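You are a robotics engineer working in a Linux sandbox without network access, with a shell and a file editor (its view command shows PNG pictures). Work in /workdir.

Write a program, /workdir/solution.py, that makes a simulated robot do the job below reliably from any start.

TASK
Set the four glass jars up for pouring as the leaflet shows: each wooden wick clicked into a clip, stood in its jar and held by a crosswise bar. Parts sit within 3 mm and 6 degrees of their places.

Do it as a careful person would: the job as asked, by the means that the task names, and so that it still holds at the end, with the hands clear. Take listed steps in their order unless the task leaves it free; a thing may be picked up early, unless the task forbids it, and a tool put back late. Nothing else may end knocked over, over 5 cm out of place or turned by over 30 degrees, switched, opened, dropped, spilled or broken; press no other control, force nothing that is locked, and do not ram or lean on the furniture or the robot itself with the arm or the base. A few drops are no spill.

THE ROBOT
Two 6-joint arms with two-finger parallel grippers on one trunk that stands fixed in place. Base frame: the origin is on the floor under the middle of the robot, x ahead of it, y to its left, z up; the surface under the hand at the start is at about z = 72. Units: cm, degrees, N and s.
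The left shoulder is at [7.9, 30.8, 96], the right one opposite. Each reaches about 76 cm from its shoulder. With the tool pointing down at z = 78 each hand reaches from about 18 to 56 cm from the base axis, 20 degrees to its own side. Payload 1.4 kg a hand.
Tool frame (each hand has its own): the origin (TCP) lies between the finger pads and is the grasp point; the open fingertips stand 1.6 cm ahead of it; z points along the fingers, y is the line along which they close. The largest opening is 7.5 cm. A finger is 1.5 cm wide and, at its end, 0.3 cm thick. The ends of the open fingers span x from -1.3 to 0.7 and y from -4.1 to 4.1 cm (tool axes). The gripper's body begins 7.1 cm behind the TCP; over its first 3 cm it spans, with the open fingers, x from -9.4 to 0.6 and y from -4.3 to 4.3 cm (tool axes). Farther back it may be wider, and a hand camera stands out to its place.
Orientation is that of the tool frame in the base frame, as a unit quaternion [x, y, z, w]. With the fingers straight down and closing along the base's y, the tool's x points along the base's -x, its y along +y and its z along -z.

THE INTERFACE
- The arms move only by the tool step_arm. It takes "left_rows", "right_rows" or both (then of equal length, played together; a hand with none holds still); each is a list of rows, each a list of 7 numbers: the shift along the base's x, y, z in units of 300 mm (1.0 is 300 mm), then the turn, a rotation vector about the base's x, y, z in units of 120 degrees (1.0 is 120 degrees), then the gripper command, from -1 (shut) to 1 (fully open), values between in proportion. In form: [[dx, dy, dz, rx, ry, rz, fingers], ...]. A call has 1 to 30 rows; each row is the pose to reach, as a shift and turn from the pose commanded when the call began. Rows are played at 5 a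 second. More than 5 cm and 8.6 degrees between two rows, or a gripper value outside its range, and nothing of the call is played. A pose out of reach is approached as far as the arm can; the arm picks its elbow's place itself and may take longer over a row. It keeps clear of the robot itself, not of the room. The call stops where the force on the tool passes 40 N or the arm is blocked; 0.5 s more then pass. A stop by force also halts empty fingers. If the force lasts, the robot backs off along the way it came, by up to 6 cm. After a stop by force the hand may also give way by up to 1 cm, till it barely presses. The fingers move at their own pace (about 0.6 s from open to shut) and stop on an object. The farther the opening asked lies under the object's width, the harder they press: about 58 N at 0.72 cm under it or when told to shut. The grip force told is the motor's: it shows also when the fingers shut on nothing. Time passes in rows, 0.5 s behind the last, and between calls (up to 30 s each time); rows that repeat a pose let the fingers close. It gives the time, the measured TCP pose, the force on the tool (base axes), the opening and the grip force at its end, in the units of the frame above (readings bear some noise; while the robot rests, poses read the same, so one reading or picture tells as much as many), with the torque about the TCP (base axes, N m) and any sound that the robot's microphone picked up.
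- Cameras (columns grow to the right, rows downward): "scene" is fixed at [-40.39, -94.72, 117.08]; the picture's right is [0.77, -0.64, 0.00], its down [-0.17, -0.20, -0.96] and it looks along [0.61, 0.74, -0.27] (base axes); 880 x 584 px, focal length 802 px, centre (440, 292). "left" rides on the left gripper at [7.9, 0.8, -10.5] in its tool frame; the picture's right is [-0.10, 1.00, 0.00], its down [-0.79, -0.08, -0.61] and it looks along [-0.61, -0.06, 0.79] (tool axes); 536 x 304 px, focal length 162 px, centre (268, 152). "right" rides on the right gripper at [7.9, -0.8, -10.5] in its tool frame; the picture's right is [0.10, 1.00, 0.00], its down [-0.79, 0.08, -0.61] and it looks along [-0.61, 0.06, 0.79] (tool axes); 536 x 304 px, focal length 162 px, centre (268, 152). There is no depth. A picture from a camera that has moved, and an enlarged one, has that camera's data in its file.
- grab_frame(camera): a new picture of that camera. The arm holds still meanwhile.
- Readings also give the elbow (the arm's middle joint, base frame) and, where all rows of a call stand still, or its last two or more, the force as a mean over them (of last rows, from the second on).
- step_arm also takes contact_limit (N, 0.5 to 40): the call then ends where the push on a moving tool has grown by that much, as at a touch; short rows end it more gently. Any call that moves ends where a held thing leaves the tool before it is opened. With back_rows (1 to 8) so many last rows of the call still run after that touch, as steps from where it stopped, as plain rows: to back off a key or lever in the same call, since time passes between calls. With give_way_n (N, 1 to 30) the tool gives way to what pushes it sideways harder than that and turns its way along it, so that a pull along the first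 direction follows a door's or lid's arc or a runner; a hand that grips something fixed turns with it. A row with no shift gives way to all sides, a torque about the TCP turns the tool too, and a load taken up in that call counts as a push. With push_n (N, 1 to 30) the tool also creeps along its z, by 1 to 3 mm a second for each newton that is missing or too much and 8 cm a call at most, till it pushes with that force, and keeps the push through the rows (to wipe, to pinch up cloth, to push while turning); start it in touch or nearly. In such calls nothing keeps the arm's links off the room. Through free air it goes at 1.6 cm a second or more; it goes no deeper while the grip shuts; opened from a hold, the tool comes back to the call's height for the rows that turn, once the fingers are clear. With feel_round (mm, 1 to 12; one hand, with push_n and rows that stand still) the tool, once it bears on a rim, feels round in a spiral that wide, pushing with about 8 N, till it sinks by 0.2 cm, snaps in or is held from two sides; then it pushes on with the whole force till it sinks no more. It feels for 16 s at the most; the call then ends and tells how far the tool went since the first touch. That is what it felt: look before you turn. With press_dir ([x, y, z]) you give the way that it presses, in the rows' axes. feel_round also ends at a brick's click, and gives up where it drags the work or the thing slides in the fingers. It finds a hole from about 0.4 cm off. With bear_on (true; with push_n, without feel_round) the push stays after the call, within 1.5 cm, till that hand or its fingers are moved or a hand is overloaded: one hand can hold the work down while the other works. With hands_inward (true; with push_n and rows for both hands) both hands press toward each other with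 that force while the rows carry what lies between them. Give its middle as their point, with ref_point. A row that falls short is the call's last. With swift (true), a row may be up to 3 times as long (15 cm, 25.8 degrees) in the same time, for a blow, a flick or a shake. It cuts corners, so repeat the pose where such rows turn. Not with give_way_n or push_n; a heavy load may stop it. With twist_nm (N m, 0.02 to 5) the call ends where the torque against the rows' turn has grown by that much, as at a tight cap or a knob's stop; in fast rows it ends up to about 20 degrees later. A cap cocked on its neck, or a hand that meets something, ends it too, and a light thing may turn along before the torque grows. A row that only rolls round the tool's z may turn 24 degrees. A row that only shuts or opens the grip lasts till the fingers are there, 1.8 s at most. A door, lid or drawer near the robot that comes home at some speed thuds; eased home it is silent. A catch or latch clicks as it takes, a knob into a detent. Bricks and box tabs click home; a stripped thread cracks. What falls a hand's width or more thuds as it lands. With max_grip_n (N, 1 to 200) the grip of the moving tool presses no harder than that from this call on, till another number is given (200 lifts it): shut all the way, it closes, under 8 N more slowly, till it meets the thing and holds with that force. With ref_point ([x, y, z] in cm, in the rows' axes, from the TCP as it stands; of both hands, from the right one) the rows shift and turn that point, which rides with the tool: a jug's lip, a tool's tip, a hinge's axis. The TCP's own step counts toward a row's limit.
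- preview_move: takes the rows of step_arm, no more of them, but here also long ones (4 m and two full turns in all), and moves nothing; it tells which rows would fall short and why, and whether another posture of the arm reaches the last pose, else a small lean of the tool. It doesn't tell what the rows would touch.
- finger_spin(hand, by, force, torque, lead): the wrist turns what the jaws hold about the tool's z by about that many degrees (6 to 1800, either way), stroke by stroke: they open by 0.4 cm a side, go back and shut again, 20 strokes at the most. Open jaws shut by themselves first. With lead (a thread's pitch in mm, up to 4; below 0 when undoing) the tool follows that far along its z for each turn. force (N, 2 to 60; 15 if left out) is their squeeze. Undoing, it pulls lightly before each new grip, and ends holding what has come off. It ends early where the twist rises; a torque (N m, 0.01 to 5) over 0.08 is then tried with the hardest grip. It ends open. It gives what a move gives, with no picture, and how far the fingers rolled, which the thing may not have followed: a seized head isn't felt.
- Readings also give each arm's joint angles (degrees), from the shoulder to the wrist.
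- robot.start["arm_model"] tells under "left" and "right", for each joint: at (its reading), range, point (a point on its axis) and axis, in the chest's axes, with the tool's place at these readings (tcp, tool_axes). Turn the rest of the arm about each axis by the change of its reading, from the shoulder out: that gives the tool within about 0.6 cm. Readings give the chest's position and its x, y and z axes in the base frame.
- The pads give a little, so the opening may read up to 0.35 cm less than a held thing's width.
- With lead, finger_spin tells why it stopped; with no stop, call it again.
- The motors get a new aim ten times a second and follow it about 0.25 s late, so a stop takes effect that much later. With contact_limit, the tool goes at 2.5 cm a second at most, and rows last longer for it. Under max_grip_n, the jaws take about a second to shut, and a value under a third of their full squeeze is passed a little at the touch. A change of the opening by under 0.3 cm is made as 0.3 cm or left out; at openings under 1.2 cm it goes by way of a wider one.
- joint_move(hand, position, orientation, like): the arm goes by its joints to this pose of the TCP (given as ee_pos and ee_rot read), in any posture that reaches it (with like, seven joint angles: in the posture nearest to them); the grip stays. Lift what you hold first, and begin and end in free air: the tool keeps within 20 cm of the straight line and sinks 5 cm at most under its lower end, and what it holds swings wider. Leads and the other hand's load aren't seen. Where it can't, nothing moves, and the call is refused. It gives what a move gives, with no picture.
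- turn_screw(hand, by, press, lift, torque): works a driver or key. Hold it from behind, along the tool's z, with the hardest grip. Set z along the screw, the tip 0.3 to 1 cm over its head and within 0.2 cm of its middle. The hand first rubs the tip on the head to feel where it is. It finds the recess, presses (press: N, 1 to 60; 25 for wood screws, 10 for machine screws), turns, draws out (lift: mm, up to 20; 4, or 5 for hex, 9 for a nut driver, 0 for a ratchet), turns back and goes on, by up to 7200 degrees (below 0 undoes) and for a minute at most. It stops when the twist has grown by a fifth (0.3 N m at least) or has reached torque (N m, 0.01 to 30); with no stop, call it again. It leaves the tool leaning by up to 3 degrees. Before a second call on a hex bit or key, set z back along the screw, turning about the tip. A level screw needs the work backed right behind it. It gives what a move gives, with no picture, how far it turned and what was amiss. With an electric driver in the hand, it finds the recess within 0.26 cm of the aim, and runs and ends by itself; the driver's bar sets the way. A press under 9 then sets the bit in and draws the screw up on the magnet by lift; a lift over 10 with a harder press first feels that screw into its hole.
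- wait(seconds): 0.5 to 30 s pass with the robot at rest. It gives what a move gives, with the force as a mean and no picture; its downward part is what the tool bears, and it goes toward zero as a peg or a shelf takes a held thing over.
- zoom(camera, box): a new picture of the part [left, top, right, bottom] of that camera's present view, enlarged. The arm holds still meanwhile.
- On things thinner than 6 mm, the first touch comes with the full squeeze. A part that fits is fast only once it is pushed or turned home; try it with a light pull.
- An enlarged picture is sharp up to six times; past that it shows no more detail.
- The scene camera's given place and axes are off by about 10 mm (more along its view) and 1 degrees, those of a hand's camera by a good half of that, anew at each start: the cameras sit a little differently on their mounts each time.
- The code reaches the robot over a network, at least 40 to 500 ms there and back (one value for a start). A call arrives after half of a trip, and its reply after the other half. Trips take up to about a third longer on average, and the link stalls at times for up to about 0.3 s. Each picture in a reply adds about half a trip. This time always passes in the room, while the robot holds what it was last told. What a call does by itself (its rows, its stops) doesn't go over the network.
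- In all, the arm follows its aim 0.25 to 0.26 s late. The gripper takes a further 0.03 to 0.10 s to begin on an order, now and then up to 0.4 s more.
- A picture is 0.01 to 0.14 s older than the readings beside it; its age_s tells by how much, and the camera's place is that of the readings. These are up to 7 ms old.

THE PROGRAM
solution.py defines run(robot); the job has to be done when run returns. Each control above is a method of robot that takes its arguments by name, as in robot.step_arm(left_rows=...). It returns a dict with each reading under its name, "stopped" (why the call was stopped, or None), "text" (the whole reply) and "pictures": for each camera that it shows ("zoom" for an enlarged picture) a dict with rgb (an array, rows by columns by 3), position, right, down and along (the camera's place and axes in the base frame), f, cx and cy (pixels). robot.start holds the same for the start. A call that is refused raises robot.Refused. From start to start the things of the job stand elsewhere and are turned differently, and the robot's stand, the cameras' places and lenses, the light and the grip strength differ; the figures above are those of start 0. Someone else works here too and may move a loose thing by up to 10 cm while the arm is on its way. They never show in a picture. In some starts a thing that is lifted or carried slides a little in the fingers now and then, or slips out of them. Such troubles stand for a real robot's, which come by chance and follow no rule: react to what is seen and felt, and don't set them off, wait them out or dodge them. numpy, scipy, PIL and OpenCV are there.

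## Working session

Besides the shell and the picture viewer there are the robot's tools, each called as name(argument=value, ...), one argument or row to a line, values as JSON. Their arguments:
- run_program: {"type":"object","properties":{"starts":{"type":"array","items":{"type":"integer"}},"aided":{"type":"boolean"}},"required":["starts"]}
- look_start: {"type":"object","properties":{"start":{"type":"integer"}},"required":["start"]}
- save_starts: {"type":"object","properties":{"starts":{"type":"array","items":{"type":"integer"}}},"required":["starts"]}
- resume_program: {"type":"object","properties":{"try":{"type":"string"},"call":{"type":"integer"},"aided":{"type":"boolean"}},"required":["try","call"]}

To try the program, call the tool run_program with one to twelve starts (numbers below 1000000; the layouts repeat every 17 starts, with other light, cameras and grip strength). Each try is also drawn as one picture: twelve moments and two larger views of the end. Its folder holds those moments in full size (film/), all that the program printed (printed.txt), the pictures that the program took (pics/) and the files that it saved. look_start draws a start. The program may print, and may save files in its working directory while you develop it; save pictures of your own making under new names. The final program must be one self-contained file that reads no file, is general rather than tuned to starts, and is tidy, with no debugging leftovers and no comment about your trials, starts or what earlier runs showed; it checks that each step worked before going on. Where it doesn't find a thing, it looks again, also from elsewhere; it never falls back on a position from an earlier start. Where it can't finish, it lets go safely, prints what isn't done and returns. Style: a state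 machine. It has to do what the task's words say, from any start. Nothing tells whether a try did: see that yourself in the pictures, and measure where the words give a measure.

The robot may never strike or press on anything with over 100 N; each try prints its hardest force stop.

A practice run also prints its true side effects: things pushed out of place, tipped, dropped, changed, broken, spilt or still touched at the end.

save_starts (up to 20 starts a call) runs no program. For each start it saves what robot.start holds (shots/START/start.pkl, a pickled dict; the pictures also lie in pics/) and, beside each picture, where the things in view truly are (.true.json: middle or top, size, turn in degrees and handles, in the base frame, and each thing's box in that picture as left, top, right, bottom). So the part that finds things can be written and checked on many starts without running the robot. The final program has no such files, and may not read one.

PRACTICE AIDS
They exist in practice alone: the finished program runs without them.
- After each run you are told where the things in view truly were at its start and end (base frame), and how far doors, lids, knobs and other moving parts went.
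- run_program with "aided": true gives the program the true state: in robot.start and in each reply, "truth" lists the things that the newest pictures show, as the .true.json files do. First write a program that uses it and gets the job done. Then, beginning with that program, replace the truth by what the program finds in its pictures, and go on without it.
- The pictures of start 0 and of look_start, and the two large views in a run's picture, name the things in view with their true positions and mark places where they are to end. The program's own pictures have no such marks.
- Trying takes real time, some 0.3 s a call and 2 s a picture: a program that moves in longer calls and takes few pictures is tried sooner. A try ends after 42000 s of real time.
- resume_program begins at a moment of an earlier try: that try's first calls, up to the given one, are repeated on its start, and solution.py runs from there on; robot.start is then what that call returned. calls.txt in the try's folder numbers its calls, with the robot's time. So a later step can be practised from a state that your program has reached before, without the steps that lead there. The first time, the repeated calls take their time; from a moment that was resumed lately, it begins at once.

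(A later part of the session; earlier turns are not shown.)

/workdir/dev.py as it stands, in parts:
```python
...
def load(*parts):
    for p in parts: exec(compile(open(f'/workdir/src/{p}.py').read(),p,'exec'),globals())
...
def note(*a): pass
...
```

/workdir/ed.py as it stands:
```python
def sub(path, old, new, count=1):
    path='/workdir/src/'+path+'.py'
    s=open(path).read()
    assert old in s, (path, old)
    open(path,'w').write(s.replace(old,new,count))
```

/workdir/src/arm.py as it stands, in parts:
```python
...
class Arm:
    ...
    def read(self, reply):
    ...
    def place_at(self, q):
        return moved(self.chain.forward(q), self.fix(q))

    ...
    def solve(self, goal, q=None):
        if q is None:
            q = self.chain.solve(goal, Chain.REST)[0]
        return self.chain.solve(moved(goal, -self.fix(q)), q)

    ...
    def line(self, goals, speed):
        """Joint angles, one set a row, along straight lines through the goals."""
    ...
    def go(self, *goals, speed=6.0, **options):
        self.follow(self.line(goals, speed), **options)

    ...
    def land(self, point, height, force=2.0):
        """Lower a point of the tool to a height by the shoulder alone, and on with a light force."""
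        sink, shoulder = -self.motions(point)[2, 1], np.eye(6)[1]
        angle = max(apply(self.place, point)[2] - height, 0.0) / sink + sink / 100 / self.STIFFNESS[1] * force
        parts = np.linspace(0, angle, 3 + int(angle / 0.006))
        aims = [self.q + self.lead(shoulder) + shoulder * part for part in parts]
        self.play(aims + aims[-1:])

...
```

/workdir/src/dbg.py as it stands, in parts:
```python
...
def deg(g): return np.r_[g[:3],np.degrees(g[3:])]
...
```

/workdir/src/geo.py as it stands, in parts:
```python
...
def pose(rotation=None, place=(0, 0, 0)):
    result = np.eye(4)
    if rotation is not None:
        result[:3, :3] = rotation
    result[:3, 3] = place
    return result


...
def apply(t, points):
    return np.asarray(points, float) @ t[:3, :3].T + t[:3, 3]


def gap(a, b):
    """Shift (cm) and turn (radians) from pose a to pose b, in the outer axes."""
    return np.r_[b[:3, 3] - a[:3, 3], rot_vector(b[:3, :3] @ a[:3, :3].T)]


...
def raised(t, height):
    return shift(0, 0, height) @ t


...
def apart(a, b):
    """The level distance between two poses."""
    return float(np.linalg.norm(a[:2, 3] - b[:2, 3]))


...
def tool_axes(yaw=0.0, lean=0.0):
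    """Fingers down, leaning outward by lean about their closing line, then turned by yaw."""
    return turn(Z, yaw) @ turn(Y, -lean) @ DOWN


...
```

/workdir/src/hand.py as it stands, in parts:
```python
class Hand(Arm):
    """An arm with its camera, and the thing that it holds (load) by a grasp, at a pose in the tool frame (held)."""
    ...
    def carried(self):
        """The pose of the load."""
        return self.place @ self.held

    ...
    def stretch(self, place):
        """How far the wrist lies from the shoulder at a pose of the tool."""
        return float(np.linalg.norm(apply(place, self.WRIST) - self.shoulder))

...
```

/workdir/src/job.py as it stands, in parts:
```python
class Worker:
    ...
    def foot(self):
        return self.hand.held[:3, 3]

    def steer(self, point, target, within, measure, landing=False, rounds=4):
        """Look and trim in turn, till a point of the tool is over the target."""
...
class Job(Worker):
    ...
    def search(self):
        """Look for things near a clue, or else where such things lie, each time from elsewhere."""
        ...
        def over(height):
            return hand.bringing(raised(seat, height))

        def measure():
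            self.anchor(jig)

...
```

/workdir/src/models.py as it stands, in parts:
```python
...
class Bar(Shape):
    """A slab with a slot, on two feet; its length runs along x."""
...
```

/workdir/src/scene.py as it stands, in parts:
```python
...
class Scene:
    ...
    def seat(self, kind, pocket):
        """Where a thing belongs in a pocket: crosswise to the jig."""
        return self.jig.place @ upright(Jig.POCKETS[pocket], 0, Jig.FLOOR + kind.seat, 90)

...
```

```bash
cd /workdir && cat > an_bar2.py <<'E'
import sys,re,glob,numpy as np
np.set_printoptions(precision=2,suppress=True,linewidth=250,floatmode='fixed',sign=' ')
def vec(s): return np.array([float(x) for x in s.split()])
rows=[]
for run in sys.argv[1:]:
  for d in sorted(glob.glob(f'runs/{run}*')):
    L=open(d+'/dbg.txt').read().split('== install')[1:]
    for seg in L:
        seg=re.split(r'== (?:choose|recover)',seg)[0]
        if 'load bar' not in seg or 'entered' not in seg: continue
        R=re.findall(r'RESULT (clipped wick) (\d) \[(.*?)\]',seg)
        if len(R)<2: continue
        c=[vec(r[2])[:2] for r in R]
        pre=seg[:seg.index('entered')]
        i=pre.rindex('  miss'); low=pre[i:]
        ms=re.search(r'miss \[(.*?)\] \[.*?\] \[(.*?)\]',low)
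        st=[vec(x) for x in re.findall(r'steer \S+ \[(.*?)\]',low)]
        hs=[vec(x) for x in re.findall(r'steer \S+ \[(.*?)\]',pre[:i])]
        tr=re.findall(r'trim \[(.*?)\] \[(.*?)\]',low)
        bends=sum(vec(t[1])[1]!=0 for t in tr)
        en=vec(re.search(r'entered \[(.*?)\]',seg)[1])
        side=re.findall(r'anchor (\w+)',low)[0]
        dr=c[1]-c[0]
        rows.append((np.linalg.norm(dr),f"{d[5:8]} {d[-2:]} {R[0][1]} {side[0]} before {c[0]} drag {dr} top {hs[-1]} gomiss {vec(ms[2])} first {st[0]} trims {len(tr)} bends {bends} ent {en[:3]}"))
for r in sorted(rows,reverse=True): print('%.2f'%r[0],r[1])
E
python3 an_bar2.py 030 033 034
```

```text
0.37 033 52 2 l before [-0.02  0.20] drag [-0.11 -0.35] top [-0.06 -0.07] gomiss [ 0.01 -0.15  0.04] first [-0.10 -0.08] trims 8 bends 5 ent [-0.04 -0.00  0.24]
0.29 033 56 3 l before [-0.01 -0.07] drag [-0.29  0.03] top [ 0.10  0.05] gomiss [ 0.09 -0.09 -0.02] first [-0.02 -0.11] trims 9 bends 5 ent [-0.16 -0.07  0.01]
0.26 034 58 2 l before [ 0.03  0.00] drag [-0.26 -0.01] top [-0.07 -0.06] gomiss [-0.07 -0.21  0.06] first [-0.21 -0.14] trims 8 bends 2 ent [-0.07 -0.01  0.24]
0.25 033 52 1 l before [ 0.04 -0.02] drag [-0.22  0.12] top [-0.11 -0.06] gomiss [ 0.10 -0.03  0.02] first [-0.00  0.10] trims 7 bends 7 ent [-0.12 -0.06  0.31]
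0.24 033 52 3 r before [ 0.09  0.13] drag [-0.15 -0.19] top [-0.04 -0.06] gomiss [ 0.00  0.07  0.07] first [-0.06 -0.10] trims 1 bends 1 ent [-0.10 -0.12  0.22]
0.24 034 62 3 r before [ 0.05  0.06] drag [ 0.20  0.13] top [-0.07  0.02] gomiss [ 0.05  0.15  0.18] first [-0.08 -0.06] trims 7 bends 7 ent [ 0.02  0.10  0.49]
0.22 034 52 3 r before [-0.09 -0.16] drag [ 0.15  0.16] top [-0.01  0.01] gomiss [ 0.09  0.06  0.42] first [-0.07 -0.19] trims 9 bends 9 ent [ 0.05 -0.03  0.63]
0.22 030 48 2 r before [ 0.12 -0.03] drag [-0.21 -0.06] top [ 0.03  0.11] gomiss [ 0.13  0.04  0.20] first [-0.02 -0.06] trims 0 bends 0 ent [-0.13 -0.19 -0.06]
0.20 034 58 0 l before [ 0.04 -0.04] drag [-0.17  0.11] top [ 0.06  0.07] gomiss [-0.12 -0.00 -0.09] first [-0.29  0.03] trims 3 bends 2 ent [-0.10  0.03  0.14]
0.18 033 51 0 l before [ 0.01  0.03] drag [-0.18  0.02] top [ 0.02  0.10] gomiss [ 0.09  0.05 -0.09] first [-0.11  0.00] trims 2 bends 2 ent [-0.19 -0.05  0.04]
0.18 034 62 3 l before [ 0.09  0.00] drag [-0.16  0.08] top [ 0.02  0.06] gomiss [-0.06  0.06 -0.08] first [-0.13  0.27] trims 4 bends 4 ent [ 0.01  0.16  0.39]
0.17 030 48 3 r before [ 0.08  0.01] drag [-0.17 -0.02] top [ 0.06 -0.09] gomiss [ 0.15  0.06  0.07] first [-0.02  0.04] trims 0 bends 0 ent [-0.19 -0.03  0.11]
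0.17 033 57 1 l before [ 0.04  0.01] drag [-0.15  0.08] top [-0.07 -0.07] gomiss [-0.02  0.04 -0.08] first [-0.18  0.11] trims 4 bends 1 ent [-0.17  0.09  0.21]
0.16 033 57 3 l before [-0.09 -0.04] drag [-0.16  0.04] top [ 0.08  0.06] gomiss [ 0.01  0.05 -0.05] first [-0.15  0.04] trims 2 bends 2 ent [-0.13  0.01  0.25]
0.16 030 49 3 l before [ 0.02 -0.03] drag [-0.14  0.07] top [ 0.08  0.06] gomiss [-0.16  0.05 -0.28] first [-0.13  0.07] trims 1 bends 1 ent [-0.12  0.07  0.15]
0.16 033 57 2 l before [ 0.02 -0.02] drag [-0.14 -0.07] top [ 0.07 -0.02] gomiss [ 0.10  0.04 -0.02] first [-0.06  0.05] trims 4 bends 4 ent [-0.06  0.07  0.22]
0.14 034 58 3 r before [ 0.10  0.11] drag [-0.06 -0.13] top [ 0.06  0.06] gomiss [ 0.19  0.20  0.28] first [ 0.02 -0.06] trims 0 bends 0 ent [-0.14 -0.07 -0.02]
0.14 033 55 1 l before [ 0.06 -0.04] drag [-0.11  0.09] top [ 0.00 -0.06] gomiss [ 0.04  0.03  0.04] first [-0.07  0.08] trims 5 bends 5 ent [-0.11  0.12  0.27]
0.14 034 62 1 l before [ 0.01 -0.06] drag [ 0.10  0.10] top [-0.03  0.06] gomiss [ 0.00  0.04 -0.03] first [-0.22 -0.01] trims 5 bends 5 ent [-0.06  0.07  0.37]
0.12 034 59 2 l before [-0.04 -0.03] drag [-0.12 -0.01] top [ 0.04 -0.02] gomiss [ 0.03  0.03  0.05] first [-0.19  0.09] trims 2 bends 2 ent [-0.01  0.03  0.25]
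0.11 034 59 3 r before [ 0.08  0.00] drag [-0.08 -0.08] top [-0.00 -0.04] gomiss [ 0.12  0.02 -0.14] first [ 0.07 -0.06] trims 1 bends 0 ent [-0.01 -0.22 -0.02]
0.11 033 57 0 l before [-0.13  0.03] drag [ 0.11 -0.01] top [ 0.05  0.01] gomiss [ 0.08 -0.03  0.12] first [-0.16 -0.11] trims 2 bends 2 ent [-0.18 -0.12  0.19]
0.11 030 46 0 l before [ 0.06 -0.02] drag [-0.11  0.00] top [ 0.07 -0.03] gomiss [ 0.02 -0.03  0.06] first [-0.20 -0.11] trims 3 bends 1 ent [-0.09 -0.18  0.18]
0.11 033 53 3 r before [-0.24 -0.18] drag [ 0.08  0.07] top [-0.00  0.03] gomiss [ 0.02  0.12  0.27] first [-0.16  0.01] trims 8 bends 6 ent [-0.23  0.03 -0.02]
0.10 034 52 0 l before [-0.12  0.16] drag [-0.05  0.09] top [-0.02 -0.13] gomiss [ 0.11  0.03  0.17] first [-0.07  0.10] trims 3 bends 2 ent [ 0.06  0.12  0.51]
0.10 030 54 3 r before [ 0.15  0.09] drag [-0.08 -0.06] top [-0.01 -0.02] gomiss [-0.05  0.04  0.22] first [-0.14 -0.20] trims 1 bends 1 ent [-0.14 -0.13  0.36]
0.08 030 49 0 l before [ 0.08 -0.05] drag [-0.08 -0.02] top [-0.05  0.08] gomiss [-0.03 -0.03 -0.09] first [-0.07 -0.08] trims 3 bends 3 ent [-0.09 -0.13  0.29]
0.08 033 51 1 l before [-0.13  0.03] drag [-0.05  0.06] top [-0.05  0.07] gomiss [-0.09 -0.01  0.01] first [-0.28  0.00] trims 5 bends 1 ent [-0.07  0.02  0.35]
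0.07 033 52 2 r before [ 0.08  0.07] drag [-0.05 -0.05] top [-0.00 -0.10] gomiss [ 0.16  0.20  0.29] first [ 0.01  0.01] trims 0 bends 0 ent [-0.08 -0.06  0.25]
0.07 034 59 1 l before [ 0.08 -0.08] drag [-0.06  0.03] top [-0.07  0.09] gomiss [-0.01  0.08 -0.04] first [-0.26  0.12] trims 4 bends 4 ent [-0.09  0.03  0.01]
0.07 030 47 1 l before [ 0.12  0.02] drag [-0.06  0.03] top [-0.08  0.06] gomiss [ 0.03 -0.02  0.14] first [-0.16  0.12] trims 3 bends 3 ent [-0.07  0.11 -0.08]
0.06 034 60 2 l before [ 0.01  0.01] drag [ 0.04 -0.05] top [ 0.04  0.09] gomiss [-0.01  0.05 -0.10] first [-0.20  0.03] trims 7 bends 5 ent [-0.05 -0.06  0.23]
0.06 033 52 0 l before [-0.04  0.06] drag [ 0.06 -0.02] top [-0.01  0.07] gomiss [-0.03  0.08  0.01] first [-0.17  0.07] trims 6 bends 5 ent [-0.18  0.03  0.19]
0.06 030 46 1 l before [ 0.05 -0.02] drag [-0.06  0.00] top [ 0.00  0.01] gomiss [-0.00  0.05 -0.03] first [-0.20  0.01] trims 1 bends 1 ent [-0.15  0.01  0.25]
0.06 030 46 3 l before [-0.00 -0.02] drag [-0.05  0.03] top [ 0.04 -0.01] gomiss [ 0.07 -0.08  0.00] first [-0.03  0.07] trims 2 bends 2 ent [-0.18  0.13  0.23]
0.05 033 56 3 l before [ 0.05  0.02] drag [-0.05  0.02] top [-0.02 -0.06] gomiss [ 0.13 -0.02  0.16] first [-0.02  0.04] trims 0 bends 0 ent [-0.06  0.06  0.26]
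0.05 034 59 0 l before [-0.07  0.06] drag [ 0.05 -0.02] top [-0.01  0.09] gomiss [ 0.11  0.01 -0.01] first [-0.10 -0.03] trims 1 bends 1 ent [-0.07 -0.05  0.33]
0.05 034 60 3 l before [-0.06  0.04] drag [ 0.01 -0.05] top [-0.04 -0.14] gomiss [-0.11 -0.01  0.04] first [-0.18  0.19] trims 4 bends 4 ent [-0.05  0.04  0.28]
0.05 030 49 2 l before [ 0.04  0.03] drag [-0.05  0.00] top [ 0.03  0.12] gomiss [ 0.06 -0.06  0.04] first [-0.08  0.00] trims 1 bends 1 ent [-0.17  0.10  0.10]
0.05 034 60 0 l before [ 0.09 -0.03] drag [-0.05  0.00] top [ 0.04 -0.05] gomiss [-0.12 -0.01  0.00] first [-0.41 -0.11] trims 4 bends 3 ent [-0.08 -0.02  0.19]
0.05 033 55 0 l before [ 0.06 -0.02] drag [-0.04  0.03] top [-0.08 -0.00] gomiss [-0.00  0.04 -0.10] first [-0.21  0.10] trims 1 bends 1 ent [-0.12  0.10  0.16]
0.04 034 52 1 l before [ 0.07  0.00] drag [-0.04  0.02] top [ 0.03 -0.03] gomiss [ 0.03 -0.05  0.04] first [-0.10  0.10] trims 4 bends 4 ent [ 0.05  0.03  0.33]
0.03 030 50 2 l before [ 0.05  0.07] drag [-0.03 -0.01] top [ 0.05  0.06] gomiss [ 0.08  0.01  0.03] first [-0.08  0.01] trims 3 bends 2 ent [-0.05  0.04  0.07]
0.03 034 60 1 l before [ 0.05 -0.05] drag [ 0.02  0.02] top [-0.01 -0.00] gomiss [ 0.09  0.04 -0.00] first [-0.11  0.08] trims 3 bends 3 ent [ 0.02  0.03  0.33]
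0.03 030 54 1 l before [ 0.01  0.01] drag [-0.02 -0.02] top [ 0.01 -0.11] gomiss [ 0.06 -0.13  0.05] first [-0.11  0.00] trims 4 bends 1 ent [-0.21 -0.02  0.20]
0.02 033 57 3 l before [-0.05  0.00] drag [-0.02  0.01] top [ 0.04  0.09] gomiss [ 0.05 -0.04  0.08] first [-0.07  0.01] trims 0 bends 0 ent [-0.13  0.05  0.24]
0.02 033 55 3 r before [ 0.06  0.02] drag [ 0.01 -0.02] top [ 0.05 -0.07] gomiss [ 0.19  0.10  0.29] first [ 0.04 -0.07] trims 1 bends 0 ent [-0.08 -0.14  0.17]
0.02 033 55 2 r before [ 0.09 -0.06] drag [ 0.01  0.02] top [-0.15 -0.03] gomiss [ 0.04  0.19  0.29] first [-0.08 -0.00] trims 7 bends 7 ent [-0.14 -0.09 -0.03]
0.02 033 56 1 l before [ 0.03  0.03] drag [ 0.02  0.00] top [-0.05  0.09] gomiss [ 0.20  0.06  0.16] first [-0.00  0.01] trims 0 bends 0 ent [-0.25  0.05 -0.01]
0.02 030 54 2 l before [-0.07 -0.01] drag [ 0.02  0.00] top [-0.02  0.11] gomiss [-0.01 -0.05  0.01] first [-0.12  0.06] trims 2 bends 2 ent [-0.17  0.06  0.19]
0.02 030 50 1 l before [-0.05  0.06] drag [ 0.00  0.02] top [-0.05  0.13] gomiss [ 0.06  0.20 -0.05] first [-0.04  0.17] trims 8 bends 3 ent [-0.04  0.17  0.24]
0.02 033 51 2 l before [-0.01 -0.03] drag [ 0.00  0.02] top [ 0.05 -0.03] gomiss [ 0.00 -0.09  0.04] first [-0.08  0.05] trims 1 bends 1 ent [-0.04  0.09  0.21]
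0.02 030 50 3 r before [-0.02 -0.06] drag [ 0.00  0.02] top [ 0.09 -0.08] gomiss [ 0.20 -0.03  0.18] first [-0.02 -0.13] trims 1 bends 1 ent [ 0.00 -0.09  0.30]
0.02 034 52 2 r before [ 0.07  0.02] drag [ 0.02  0.00] top [ 0.09 -0.03] gomiss [ 0.21  0.09  0.11] first [ 0.02  0.04] trims 0 bends 0 ent [-0.01  0.09  0.52]
0.01 030 49 1 l before [ 0.10 -0.00] drag [-0.01  0.01] top [-0.03 -0.11] gomiss [-0.04 -0.02  0.06] first [-0.18 -0.03] trims 3 bends 2 ent [-0.11 -0.04  0.20]
0.01 033 56 2 l before [ 0.07  0.05] drag [-0.01  0.01] top [-0.06  0.03] gomiss [ 0.19  0.06  0.13] first [-0.04  0.08] trims 4 bends 4 ent [-0.05  0.11  0.24]
0.01 034 61 1 l before [ 0.04 -0.02] drag [ 0.01  0.01] top [-0.07 -0.03] gomiss [ 0.06 -0.03  0.23] first [-0.16  0.05] trims 12 bends 12 ent [-0.03  0.05  0.37]
0.01 034 58 1 l before [ 0.02 -0.02] drag [ 0.01 -0.01] top [-0.07 -0.05] gomiss [ 0.03  0.00 -0.04] first [-0.11 -0.10] trims 5 bends 5 ent [-0.09 -0.07  0.11]
0.01 034 62 2 l before [ 0.04  0.06] drag [ 0.00  0.01] top [ 0.05  0.07] gomiss [ 0.12  0.06  0.04] first [-0.05  0.14] trims 2 bends 1 ent [-0.10  0.17  0.13]
0.01 034 61 0 l before [ 0.14  0.04] drag [-0.01  0.00] top [-0.04 -0.13] gomiss [ 0.04 -0.11  0.11] first [-0.14 -0.01] trims 4 bends 4 ent [-0.05 -0.02  0.37]
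0.01 033 51 3 r before [ 0.12 -0.04] drag [ 0.01  0.00] top [-0.07  0.05] gomiss [ 0.22 -0.04 -0.02] first [ 0.07 -0.07] trims 1 bends 0 ent [ 0.04 -0.11  0.48]
0.01 034 62 0 l before [ 0.07  0.04] drag [ 0.00  0.01] top [ 0.00  0.05] gomiss [-0.01 -0.01 -0.05] first [-0.23 -0.04] trims 1 bends 1 ent [-0.01 -0.04  0.34]
0.01 030 48 1 l before [ 0.01  0.03] drag [-0.01  0.00] top [-0.04  0.01] gomiss [-0.10 -0.02  0.06] first [-0.23  0.11] trims 1 bends 1 ent [-0.18  0.07  0.12]
0.01 030 47 3 r before [ 0.02  0.06] drag [-0.01  0.00] top [-0.03  0.08] gomiss [ 0.12  0.09  0.01] first [-0.04 -0.01] trims 0 bends 0 ent [-0.12 -0.05  0.33]
0.01 033 53 0 l before [-0.10  0.03] drag [-0.01  0.00] top [-0.05 -0.06] gomiss [-0.01 -0.04  0.02] first [-0.19  0.07] trims 2 bends 2 ent [-0.20  0.02  0.32]
0.01 030 50 0 l before [ 0.07 -0.01] drag [ 0.01  0.00] top [-0.04  0.12] gomiss [ 0.14  0.06  0.17] first [-0.08  0.04] trims 4 bends 4 ent [-0.12  0.00  0.34]
0.01 030 47 2 r before [-0.07  0.10] drag [-0.01  0.00] top [-0.10  0.05] gomiss [-0.14  0.13 -0.18] first [-0.19  0.05] trims 4 bends 4 ent [-0.11 -0.01  0.28]
0.00 034 61 3 r before [ 0.12 -0.04] drag [ 0.00  0.00] top [ 0.06  0.01] gomiss [ 0.07  0.07  0.33] first [-0.09 -0.15] trims 6 bends 5 ent [-0.13 -0.05  0.01]
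0.00 034 61 2 r before [ 0.07  0.00] drag [ 0.00  0.00] top [-0.01 -0.08] gomiss [ 0.06  0.02  0.23] first [-0.01 -0.23] trims 15 bends 15 ent [-0.14  0.00  0.33]
0.00 033 56 0 l before [ 0.06  0.06] drag [ 0.00  0.00] top [-0.04  0.10] gomiss [ 0.09  0.06  0.01] first [-0.08 -0.07] trims 4 bends 3 ent [-0.11 -0.04  0.10]
0.00 033 53 2 r before [-0.11 -0.08] drag [ 0.00  0.00] top [ 0.04  0.00] gomiss [ 0.08  0.08  0.34] first [-0.12 -0.11] trims 3 bends 3 ent [-0.09 -0.06  0.31]
0.00 033 53 1 l before [ 0.10 -0.02] drag [ 0.00  0.00] top [-0.02 -0.02] gomiss [ 0.02 -0.06  0.04] first [-0.16  0.08] trims 4 bends 4 ent [-0.05  0.05  0.29]
0.00 030 48 0 l before [ 0.04  0.01] drag [ 0.00  0.00] top [ 0.03 -0.06] gomiss [-0.07  0.00 -0.05] first [-0.25  0.05] trims 2 bends 2 ent [-0.12  0.00  0.26]
0.00 030 46 2 l before [ 0.02 -0.07] drag [ 0.00  0.00] top [-0.11 -0.06] gomiss [-0.03 -0.02  0.04] first [-0.24  0.07] trims 1 bends 1 ent [-0.16  0.05  0.28]
```

```bash
cd /workdir && python3 - <<'E'
from ed import sub
sub('job','''        self.steer(self.foot, lambda: apply(seat, 0.42 * Z), 0.07, measure, True)
        hand.land(self.foot(), seat[2, 3] + 0.35, 0.3)
        note('entered', deg(gap(seat, hand.carried)))  #D
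        measure()
        note('seated', deg(gap(seat, hand.carried)), hand.force)  #D
        return hand.carried[2, 3] < seat[2, 3] + Bar.SLAB + 0.1
''','''        self.steer(self.foot, lambda: apply(seat, 0.4 * Z), 0.12, measure, True)
        for force in (0.2, 1.0, 2.0):
            hand.land(self.foot(), seat[2, 3] + 0.4, force)
            note('entered', deg(gap(seat, hand.carried)))  #D
            measure()
            note('seated', deg(gap(seat, hand.carried)), hand.force)  #D
            if hand.carried[2, 3] < seat[2, 3] + Bar.SLAB - 0.05:
                return True
        return False
''')
sub('job','hand.go(over(0.9), speed=3','hand.go(over(0.7), speed=3')
sub('job','apart(seat, thing.place) < 0.24','apart(seat, thing.place) < 0.22')
E
sed -n 596,668p runs/034_start58/dbg.txt | cut -c1-200
```

```text
[204 c399]   miss [-0.06 -0.16 -0.03  0.1  -0.18 -0.07] [ 1. -1. -1.  1.  1.  0.] [0.01 0.   0.11] [ 2.3  0.5 -0.5]
[204 c399] == deliver 587.8
[205 c400] load clipped wick 0.75 254 [-0.06  0.01  0.02  0.12  0.1  -0.18] in hand [ 0.18 -0.    0.07  0.04  0.07  0.18] width 0.03
[206 c401] clip on clipped wick 0.69 [ 0.   -0.    0.01  0.06 -0.42 -0.48]
[207 c402] load clipped wick 0.75 252 [-0.02  0.    0.03  0.01  0.   -0.  ] in hand [ 0.18 -0.    0.03  0.04  0.08  0.18] width 0.03
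[207 c402] seating 2.08
[207 c402] == install 587.8
[207 c402] travel right [ 49.77   7.51  90.48   0.24 -32.92   0.57] height 92.46 q [ 45.  53.  47.  50. 114.  42.]
[207 c404]   miss [ 0.14  0.59  0.53  3.34  0.3  -0.94] [-1. -1.  1. -1. -1. -1.] [-1.14 -1.14 -1.34] [4.8 5.6 1.4]
[208 c405] anchor right jig 0.76 280 [-0.07 -0.82 -0.13 -0.96 -0.09  0.04] fix [ 0.38 -0.13 -1.06  3.53 -0.36 -2.84]
[209 c406] load clipped wick 0.72 254 [-0.05  0.    0.03  0.04  0.09  0.12] in hand [ 0.21 -0.   -0.01 -0.06  0.16  0.1 ] width 0.03
[209 c407]   miss [-0.08 -0.47  0.83  4.59  0.61 -1.57] [ 1.  1. -1. -1. -1.  1.] [-1.29 -1.79 -0.66] [-10.  -11.3  -2.9]
[210 c408] anchor right jig 0.75 281 [ 0.11 -0.09  0.13 -0.08 -0.11 -0.12] fix [ 0.31 -0.94 -1.2   4.02  0.29 -3.2 ]
[210 c408] steer 3.13 [-1.66 -2.65]
[210 c409]   trim [-1.66 -2.65] [ 0.71 -5.38] [ 0.56  0.13 -0.4   0.08  0.78 -0.39] -1.6
[210 c410]   trim [-1.7  -2.47] [ 0.52 -5.24] [ 0.21  0.06 -0.01 -0.1   0.32 -0.56] -1.8
[210 c411]   trim [-1.71 -2.48] [ 0.51 -5.27] [ 0.15  0.02  0.02 -0.19  0.18 -0.51] -2.0
[210 c412]   trim [-1.68 -2.45] [ 0.49 -5.21] [ 0.19  0.03  0.62 -0.59  0.3  -0.49] -2.2
[211 c413] anchor right jig 0.75 283 [-0.   -0.09 -0.14 -0.    0.04 -0.04] fix [ 0.42 -1.03 -1.07  4.03  0.46 -3.13]
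[211 c413] steer 3.12 [-1.73 -2.6 ]
[211 c414]   trim [-1.73 -2.6 ] [ 0.55 -5.45] [ 0.25 -0.1   0.67 -0.53  0.29 -0.33] -2.4
[211 c415]   trim [-1.83 -2.59] [ 0.46 -5.59] [ 0.17  0.08 -0.12 -0.1   0.23 -0.58] -2.6
[211 c416]   trim [-1.81 -2.57] [ 0.45 -5.53] [ 0.24  0.07  0.38 -0.51  0.5  -0.61] -2.8
[211 c417]   trim [-1.77 -2.61] [ 0.5  -5.55] [ 0.31  0.09 -0.01 -0.22  0.51 -0.59] -3.0
[212 c418] anchor right jig 0.76 284 [ 0.03 -0.05 -0.04 -0.07  0.05 -0.08] fix [ 0.42 -1.13 -1.2   4.08  0.45 -3.09]
[212 c418] steer 3.15 [-1.73 -2.63]
[212 c419]   trim [-1.73 -2.63] [ 0.53 -5.53] [ 0.29 -0.08  0.26 -0.24  0.59 -0.5 ] -3.2
[212 c420]   trim [-1.73 -2.68] [ 0.54 -5.6 ] [ 0.21  0.05 -0.1  -0.03  0.29 -0.53] -3.4
[212 c421]   trim [-1.73 -2.66] [ 0.51 -5.6 ] [ 0.16 -0.02  0.   -0.18  0.22 -0.66] -3.6
[212 c422]   trim [-1.7  -2.65] [ 0.52 -5.54] [ 0.32  0.07 -0.13 -0.11  0.61 -0.65] -3.81
[213 c423] anchor right jig 0.74 279 [ 0.15  0.07  0.17 -0.1   0.54 -0.05] fix [ 0.45 -1.18 -1.24  4.2   0.49 -3.01]
[213 c423] steer 3.02 [-1.59 -2.57]
[213 c424]   trim [-1.59 -2.57] [ 0.54 -5.32] [ 0.29 -0.01  0.01 -0.09  0.5  -0.49] -4.01
[213 c425]   trim [-1.6  -2.57] [ 0.51 -5.35] [ 0.32  0.09  0.11 -0.38  0.67 -0.61] -4.21
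[213 c426]   trim [-1.52 -2.55] [ 0.55 -5.25] [ 0.19 -0.07  0.37 -0.35  0.32 -0.51] -4.41
[213 c427]   trim [-1.54 -2.59] [ 0.54 -5.32] [ 0.31  0.07 -0.19 -0.07  0.6  -0.68] -4.61
[214 c428] anchor right jig 0.73 273 [ 0.04 -0.   -0.    0.03 -0.07  0.04] fix [ 0.6  -1.11 -1.07  4.73  0.19 -2.8 ]
[214 c428] steer 2.93 [-1.43 -2.56]
[214 c428] TROUBLE the right hand does not come to its place
[214 c428] == recover 635.7
[214 c430]   miss [-0.02 -0.14 -0.82  0.18  0.01 -0.12] [ 0.  1. -1.  1.  0.  0.] [0.13 0.1  0.56] [-1.1 -1.9  0. ]
[215 c431] load clipped wick 0.72 252 [ 0.   -0.   -0.01 -0.01  0.06 -0.08] in hand [ 0.21 -0.01 -0.01 -0.02  0.23  0.14] width 0.03
[215 c431] == resume 640.9
[215 c431] == deliver 640.9
[216 c432] load clipped wick 0.73 254 [ 0.   -0.   -0.01 -0.03  0.06 -0.02] in hand [ 0.22 -0.01  0.   -0.    0.3   0.13] width 0.03
[217 c433] clip on clipped wick 0.65 [ 0.09  0.01 -0.09  0.41 -0.44 -0.48]
[218 c434] load clipped wick 0.72 254 [ 0.   -0.    0.   -0.02  0.06  0.01] in hand [ 0.22 -0.01 -0.   -0.01  0.36  0.11] width 0.03
[218 c434] seating 1.94
[218 c434] == install 640.9
[218 c434] travel right [ 49.77   7.52  90.47   0.19 -33.16   0.48] height 91.97 q [ 46.  53.  47.  49. 114.  43.]
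[218 c435]   miss [-0.1   0.33 -0.14 -0.47 -0.18  0.14] [-1. -1.  1. -1. -1.  1.] [ 0.18  0.12 -0.17] [ 0.3 -1.  -1.5]
[219 c436] anchor right jig 0.72 204 [ 0.01  0.18 -0.19  0.09  0.11  0.08] fix [ 0.64 -1.11 -1.07  4.63  0.21 -2.86]
[220 c437] load clipped wick 0.67 254 [-0.11  0.    0.05  0.04  0.31  0.07] in hand [ 0.28 -0.01 -0.1  -0.08  0.67  0.08] width 0.03
[220 c438]   miss [ 0.07  0.67 -0.03 -0.47 -0.16  0.  ] [ 1. -1.  1. -1.  1. -1.] [ 0.02  0.18 -0.56] [7.2 7.3 0.9]
[221 c439] anchor right jig 0.74 226 [-0.09  0.03 -0.06  0.   -0.04 -0.08] fix [ 0.65 -0.93 -1.26  4.65  0.05 -2.86]
[221 c439] steer 0.23 [-0.1   0.21]
[221 c440]   miss [ 0.17 -0.11 -0.88  0.5   0.05  0.01] [-1.  1.  1. -1.  0. -1.] [0.06 0.29 0.55] [3.6 3.5 0.6]
[222 c441] anchor right jig 0.74 278 [-0.12 -0.05  0.04  0.13 -0.61  0.13] fix [ 0.56 -0.9  -1.32  4.64  0.11 -2.79]
[222 c441] steer 0.19 [-0.19  0.  ]
[222 c442]   trim [-0.19  0.  ] [-0.14 -0.3 ] [-0.02 -0.04  0.03 -1.54 -0.03  0.08] -4.41
[222 c443]   trim [0.33 0.54] [-0.14  1.3 ] [-0.16 -0.04 -0.03  0.04 -0.1  -0.08] -4.21
[222 c444]   trim [0.41 0.43] [-0.    1.27] [ 0.03 -0.01  0.01  0.01 -0.    0.01] -4.01
[222 c445]   trim [0.38 0.45] [-0.04  1.26] [ 0.02 -0.02  0.05  0.05  0.02  0.08] -3.81
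[223 c446] anchor right jig 0.75 259 [-0.02  0.02 -0.1  -0.14 -0.05  0.1 ] fix [ 0.43 -0.95 -1.28  4.    0.37 -3.1 ]
[223 c446] steer 0.58 [0.36 0.46]
[223 c447]   trim [0.36 0.46] [-0.06  1.23] [-0.07 -0.    0.02 -0.06  0.01 -0.06] -3.6
[223 c448]   trim [0.42 0.41] [0.   1.26] [ 0.02 -0.   -0.03  0.16 -0.03 -0.01] -3.4
[223 c449]   trim [0.36 0.39] [-0.    1.12] [ 0.02  0.03 -0.08  0.02 -0.    0.  ] -3.2
[223 c450]   trim [0.36 0.42] [-0.    1.18] [ 0.03 -0.05  0.1  -0.18  0.02  0.06] -3.0
[224 c451] anchor right jig 0.74 258 [ 0.02  0.   -0.01  0.03 -0.02 -0.01] fix [ 0.42 -0.93 -1.38  4.    0.43 -3.27]
[224 c451] steer 0.64 [0.4  0.49]
[224 c451] TROUBLE the right hand does not come to its place
[224 c451] == recover 668.1
```

```bash
cd /workdir && cat dm.py; python3 dm.py 034_start58 207-210,214,215 3; sed -n 575,596p runs/034_start58/dbg.txt | cut -c1-200; sed -n 400,409p runs/034_start58/calls.txt | cut -c1-300
```

```text
import sys,glob,cv2,numpy as np
# dm.py run first last [cols] : montage of debug pictures
d=glob.glob(f'/workdir/runs/{sys.argv[1]}*')[0]; ns=[]
for a in sys.argv[2].split(','):
    p=[int(x) for x in a.split('-')]; ns+=list(range(p[0],p[-1]+1))
cols=int(sys.argv[3]) if len(sys.argv)>3 else 3
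ims=[cv2.imread(f'{d}/d{n:03d}.jpg') for n in ns]; ims=[cv2.resize(i,(536,304)) for i in ims if i is not None]
while len(ims)%cols: ims.append(np.zeros_like(ims[0]))
cv2.imwrite('/workdir/v/m.jpg',np.vstack([np.hstack(ims[i:i+cols]) for i in range(0,len(ims),cols)]),[1,90])
[199 c386]   flatten 0.73 0.72 [ 48.48 -21.75  72.74   0.47  -0.29   0.7 ] [ 48.43 -21.76  72.8    0.27   0.     0.64]
[200 c386] find clip 0.73 0 [-0.04  0.08 -0.    0.05  0.06 -0.06] at [ 48.43 -21.76  72.8    0.27   0.     0.64]
[200 c386] steer 0.09 [ 0.08 -0.04]
[200 c387]   miss [-0.08  0.11 -0.29  0.02  0.08 -0.01] [ 1.  1.  1. -1.  1.  1.] [ 0.16 -0.05  0.08] [ 1.1  0.7 -0.2]
[200 c388]   flatten 0.76 0.75 [ 48.51 -21.71  72.72   0.43  -0.36   0.74] [ 48.44 -21.72  72.8    0.22   0.01   0.69]
[201 c388] find clip 0.76 0 [ 0.01  0.04 -0.   -0.05  0.    0.05] at [ 48.44 -21.72  72.8    0.22   0.01   0.69]
[201 c388] funnel [ 0.18 -0.09  1.03]
[201 c389]   flatten 0.76 0.76 [ 48.5  -21.71  72.72   0.44  -0.33   0.78] [ 48.43 -21.72  72.8    0.23   0.01   0.71]
[202 c389] find clip 0.76 0 [-0.   -0.    0.    0.01  0.    0.02] at [ 48.43 -21.72  72.8    0.23   0.01   0.71]
[202 c389] steer 0.15 [-0.15 -0.  ]
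[202 c390]   trim [-0.15 -0.  ] [-0.   -0.35] [-0.02 -0.   -0.03 -0.22 -0.02 -0.01] -1.4
[202 c391]   flatten 0.76 0.75 [ 48.48 -21.83  72.73   0.52  -0.3    0.48] [ 48.42 -21.84  72.8    0.28   0.01   0.46]
[203 c391] find clip 0.76 0 [-0.02 -0.11  0.    0.05  0.   -0.25] at [ 48.42 -21.84  72.8    0.28   0.01   0.46]
[203 c391] steer 0.02 [-0.02 -0.  ]
[203 c393]   flatten 0.82 0.65 [ 48.42 -21.82  72.57   0.26  -0.13  -0.45] [ 48.22 -21.85  72.8   -0.06   0.09  -0.69]
[204 c393] find clip 0.82 134 [ 0.01  0.01 -0.23 -0.02 -0.13 -0.91] at [ 48.42 -21.82  72.57   0.26  -0.13  -0.45]
[204 c393] slit [ 0.01 -0.01  0.25]
[204 c393] slit grounded [ 0.05 -0.01  0.2 ] seen 0.05
[204 c395] REPLY step_arm None ['heard: snap'] ["right joints allow a turn about the tool's z of", 'heard']
[204 c395] pressed 12 snap [-2.9  0.1 16. ] [-0.15  0.73  0.11 -0.82 -0.18  0.01]
[204 c398]   miss [-0.18 -0.03 -0.22 -0.03 -0.17 -0.08] [ 1. -1. -1.  1.  1.  1.] [ 0.17 -0.06  0.15] [-1.3 -0.5 -0.3]
[204 c399]   miss [-0.06 -0.16 -0.03  0.1  -0.18 -0.07] [ 1. -1. -1.  1.  1.  0.] [0.01 0.   0.11] [ 2.3  0.5 -0.5]
400 588.2 s zoom
401 588.7 s zoom
402 589.3 s zoom
403 596.7 s step_arm
404 598.6 s step_arm
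405 598.9 s zoom
406 599.7 s zoom
407 602.1 s step_arm
408 602.4 s zoom
409 604.5 s step_arm
```

View /workdir/v/m.jpg

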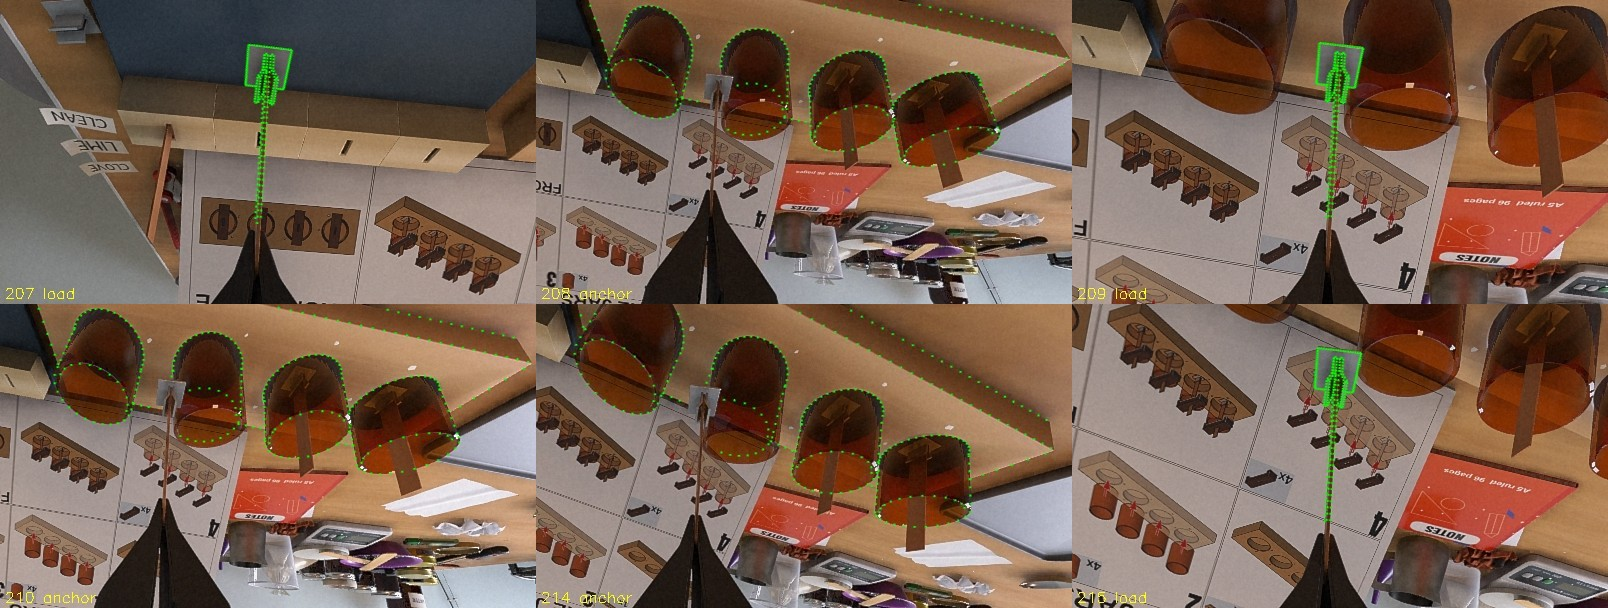

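```bash
cd /workdir && cat dev.py | head -40; ls runs/034_start58 | grep -v "^d[0-9]" ; head -c 600 runs/034_start58/calls.txt; ls shots | tr '\n' ' '
```

```text
import pickle,json,glob,os,sys
def load(*parts):
    for p in parts: exec(compile(open(f'/workdir/src/{p}.py').read(),p,'exec'),globals())
load('geo','arm','view','shape')
np.set_printoptions(precision=2,suppress=True,linewidth=200)
def pic(path):
    p=json.load(open(path+'.json')); p['rgb']=cv2.imread(path+'.png')[:,:,::-1].copy(); return p
def draw(view,shape,place,im=None,k=2,col=(0,255,0)):
    if im is None: im=cv2.resize(view.rgb[:,:,::-1],None,fx=k,fy=k,interpolation=cv2.INTER_CUBIC)
    _,px,_=traces(view,shape,place)
    for u in px: cv2.circle(im,tuple(int(round(x*16)) for x in (u+.5)*k-.5),14,col,-1,cv2.LINE_AA,4)
    return im
def tile(ims,cols,name='m'):
    h=max(i.shape[0] for i in ims);w=max(i.shape[1] for i in ims)
    ims=[np.pad(i,((0,h-i.shape[0]),(0,w-i.shape[1]),(0,0))) for i in ims]
    while len(ims)%cols: ims.append(np.zeros_like(ims[0]))
    cv2.imwrite(f'/workdir/v/{name}.jpg',np.vstack([np.hstack(ims[i:i+cols]) for i in range(0,len(ims),cols)]),[1,92])
def deg(g): return np.r_[g[:3],np.degrees(g[3:])]
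def shapefit(make,p0,items,spread=(2,2,2,5,5,5),rounds=5,reach=3,sp=None):
    """items: list of [views,place]; joint fit of shape parameters and places"""
    from scipy.optimize import least_squares
    p=np.array(p0,float)
    for it in range(rounds):
        sh=make(p); obs=[]
        for i,(views,pl) in enumerate(items):
            pl=items[i][1]=track(views,sh,pl,spread,(reach,2)).place
            for v in views:
                pts,px,n=traces(v,sh,pl)
                idx=np.array([np.abs(sh.points-q).sum(1).argmin() for q in pts])
                off,st=edges_near(v,px,n,reach,0.8)
                w=(st/(st+.03))**2*np.exp(-.5*(off/(reach*.5))**2); b=w.argmax(1); a=np.arange(len(b))
                obs.append((i,v,idx,px+n*off[a,b][:,None],n,np.sqrt(w[a,b])))
        def res(x):
            s=make(x[:len(p)]).points
            if len(s)!=len(sh.points): raise Exception('count')
            return np.concatenate([np.sum((v.project(apply(moved(items[i][1],x[len(p)+6*i:][:6]),s[idx]))-u)*n,1)*w for i,v,idx,u,n,w in obs]+[(x[:len(p)]-p0)*(sp if sp is not None else 3)]+[x[len(p):]*.5])
        o=least_squares(res,np.r_[p,np.zeros(6*len(items))],loss='soft_l1',f_scale=.4,max_nfev=8)
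        p=o.x[:len(p)]
        for i in range(len(items)): items[i][1]=moved(items[i][1],o.x[len(p)+6*i:][:6])
    print('rms',np.std(o.fun).round(2),'p',np.round(p,3).tolist())
calls.txt
dbg.txt
film
film.png
pics
printed.txt
solution.py
views.pkl
1 2.3 s step_arm
2 2.7 s zoom
3 3.2 s zoom
4 3.7 s zoom
5 4.4 s grab_frame
6 6.6 s step_arm
7 6.9 s zoom
8 7.5 s zoom
9 8.0 s zoom
10 8.6 s grab_frame
11 9.3 s zoom
12 12.2 s step_arm
13 14.2 s step_arm
14 14.6 s zoom
15 15.3 s grab_frame
16 15.9 s zoom
17 16.4 s zoom
18 16.9 s zoom
19 17.5 s zoom
20 18.0 s zoom
21 25.1 s step_arm
22 27.7 s step_arm
23 28.1 s zoom
24 28.7 s zoom
25 29.2 s zoom
26 29.7 s zoom
27 30.2 s zoom
28 30.7 s zoom
29 35.5 s step_arm
30 35.8 s zoom
31 37.9 s step_arm
32 38.2 s zoom
33 41.1 s step_arm
34 41.4 s zoom
35 44.5 s step_arm
36 47.0 s step_arm
37 47.3 s zoom
38 0 1 10 11 12 13 14 15 16 17 18 19 2 20 21 22 23 24 25 26 27 28 29 3 30 31 32 33 4 5 6 7 8 9 
```

```bash
cd /workdir && cat > path_test.py <<'E'
from dev import *
import dev
load('models','hand','scene','sight','job')
globals().update({k:v for k,v in dev.__dict__.items() if not k.startswith('__')})
dev.note=lambda *a:None
class R: start=pickle.load(open('shots/7/start.pkl','rb'))
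h=Hand(R,'right')
h.offset=np.array([0.45,0.69,-0.93]); h.twist=np.radians([3.5,-0.3,-2.8])
start=pose(tool_axes(0.6,33),(48.5,-21.8,84.8)); goal=pose(tool_axes(0.6,33),(49.77,7.51,90.48))
h.q=h.solve(start)[0]
ways=[raised(start,92.46-84.8),raised(goal,1.98)]
for g in ways+[goal]: print(np.degrees(h.solve(g)[0]),h.solve(g)[1],h.stretch(g))
for q in h.line(ways+[goal],14): print(np.degrees(q),h.place_at(q)[:3,3])
E
python3 path_test.py; grep -n "travel" runs/034_start58/dbg.txt | sed -n 20,40p | cut -c1-150
```

```text
[ 11.29  12.42 106.11  25.42  96.12  11.81] 2.430764893928778e-05 38.936691296249116
[ 44.04  77.32   2.    83.88 112.39  41.53] 6.850826824663 54.170817014222365
[ 44.03  52.71  46.64  51.9  112.35  41.23] 5.329292867579276e-06 53.511072234843084
[ 11.28  17.31 114.74  11.89  96.09  11.8 ] [ 48.5  -21.8   86.36]
[ 11.27  15.13 111.9   16.92  96.05  11.78] [ 48.5  -21.8   88.63]
[ 11.25  13.37 108.62  21.95  96.01  11.77] [ 48.5 -21.8  90.9]
[ 11.24  12.4  106.14  25.4   95.98  11.75] [ 48.5  -21.8   92.46]
[ 12.55  13.23 104.87  26.45  96.67  12.91] [ 48.54 -20.91  92.46]
[ 14.15  14.33 103.2   27.79  97.51  14.34] [ 48.59 -19.8   92.46]
[ 15.99  15.7  101.13  29.4   98.46  15.99] [ 48.64 -18.51  92.46]
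[18.02 17.36 98.62 31.29 99.5  17.82] [ 48.71 -17.04  92.46]
[ 20.19  19.31  95.65  33.45 100.59  19.78] [ 48.78 -15.43  92.46]
[ 22.44  21.55  92.21  35.86 101.71  21.83] [ 48.85 -13.71  92.46]
[ 24.72  24.1   88.26  38.54 102.83  23.92] [ 48.93 -11.9   92.46]
[ 26.99  26.95  83.78  41.49 103.95  26.01] [ 49.01 -10.02  92.46]
[ 29.21  30.11  78.74  44.71 105.03  28.06] [49.09 -8.11 92.46]
[ 31.35  33.58  73.06  48.23 106.08  30.04] [49.18 -6.18 92.46]
[ 33.39  37.4   66.68  52.08 107.09  31.92] [49.26 -4.27 92.46]
[ 35.31  41.63  59.43  56.33 108.04  33.68] [49.34 -2.39 92.46]
[ 37.08  46.42  50.98  61.15 108.95  35.29] [49.42 -0.58 92.46]
[ 38.7   52.18  40.45  66.99 109.79  36.76] [49.49  1.14 92.46]
[ 40.15  61.45  22.66  76.48 110.57  38.06] [49.56  2.75 92.46]
[ 41.43  61.38  23.72  75.54 111.26  38.98] [49.04  3.69 92.11]
[ 42.52  70.34   6.16  84.19 111.87  39.74] [48.66  4.54 91.85]
[ 43.42  72.65   2.    85.39 112.37  40.17] [48.37  5.28 91.65]
[ 44.13  72.88   2.    84.75 112.78  40.52] [48.19  5.9  91.51]
[ 44.16  78.21   2.    84.44 112.82  41.56] [47.88  5.7  86.67]
[ 44.14  78.79   2.    84.69 112.75  41.58] [47.74  5.57 86.12]
[ 44.11  59.99  35.33  63.78 112.63  41.44] [48.69  6.48 88.51]
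[ 44.08  57.99  38.49  60.76 112.53  41.38] [48.95  6.72 88.97]
[ 44.05  56.18  41.3   57.9  112.42  41.32] [49.2   6.97 89.44]
[ 44.02  54.65  43.66  55.35 112.32  41.27] [49.44  7.19 89.87]
[ 44.    53.46  45.49  53.27 112.24  41.22] [49.63  7.38 90.23]
[ 43.98  52.66  46.72  51.83 112.18  41.19] [49.77  7.51 90.48]
340:[119 c229] travel right [ 27. -42.  98.   0.   0. -30.] height 86.72 q [-29.  -3. 106.  74.  90.   4.]
342:[119 c230] travel left [ 35.2   -3.28  84.8   10.05 -16.69  30.73] height 84.8 q [ 51.  40.  80.  56. 109.  80.]
366:[127 c244] travel left [ 49.63  23.89  90.47   0.02 -19.85   0.38] height 92.66 q [ 9. 26. 89. 42. 92.  8.]
396:[138 c267] travel left [ 49.79  29.32  88.33  -0.09 -20.43   0.22] height 88.33 q [ 2. 28. 92. 37. 90.  1.]
405:[140 c270] travel left [27. 42. 98.  0.  0. 30.] height 88.3 q [-29.   0. 103.  74.  89.  -0.]
407:[140 c271] travel right [ 54.48 -16.34  85.5    0.1  -19.6    0.3 ] height 87.0 q [18. 42. 74. 41. 96. 19.]
424:[148 c284] travel right [ 48.49 -16.37  85.59   0.3  -19.99   0.53] height 87.09 q [19. 30. 94. 33. 97. 20.]
468:[161 c312] travel right [ 34.95  -3.07  83.83  10.06 -17.34  30.3 ] height 86.83 q [ 44.  22. 110.  24.  95.  16.]
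485:[167 c324] travel right [ 27. -42.  98.   0.   0. -30.] height 85.49 q [-29.  -4. 106.  74.  90.   4.]
487:[167 c325] travel left [ 35.29  -3.37  84.8   10.13 -16.79  30.53] height 86.3 q [ 51.  40.  79.  56. 109.  80.]
507:[174 c337] travel left [ 49.67  15.7   90.27   0.02 -19.71   0.46] height 92.44 q [20. 31. 81. 45. 95. 18.]
539:[185 c362] travel left [ 49.73  21.09  87.87   0.08 -19.86   0.25] height 87.87 q [13. 31. 89. 39. 94. 11.]
548:[187 c365] travel left [27. 42. 98.  0.  0. 30.] height 87.72 q [-29.  -1. 104.  74.  89.   0.]
550:[187 c366] travel right [ 54.51 -21.74  85.5    0.17 -32.86   0.3 ] height 87.0 q [ 12.  29. 102.  11.  97.  13.]
567:[195 c379] travel right [ 48.55 -21.76  85.32   0.05 -32.82  -0.  ] height 86.82 q [ 12.  18. 118.   7.  97.  13.]
603:[207 c402] travel right [ 49.77   7.51  90.48   0.24 -32.92   0.57] height 92.46 q [ 45.  53.  47.  50. 114.  42.]
645:[218 c434] travel right [ 49.77   7.52  90.47   0.19 -33.16   0.48] height 91.97 q [ 46.  53.  47.  49. 114.  43.]
679:[228 c457] travel right [ 35.12  -0.11  83.48   0.16 -33.3    0.52] height 92.48 q [ 53.  22. 113.  18. 117.  50.]
696:[234 c469] travel right [ 27. -42.  98.   0.   0. -30.] height 85.75 q [-29.  -3. 105.  74.  90.   4.]
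698:[234 c470] travel left [ 35.33  -0.32  84.8    0.65 -19.6    0.9 ] height 86.3 q [ 48.  31.  95.  38. 104.  46.]
718:[241 c482] travel left [ 49.81   7.51  90.35   0.09 -19.75   0.55] height 92.56 q [29. 41. 65. 53. 98. 27.]
```

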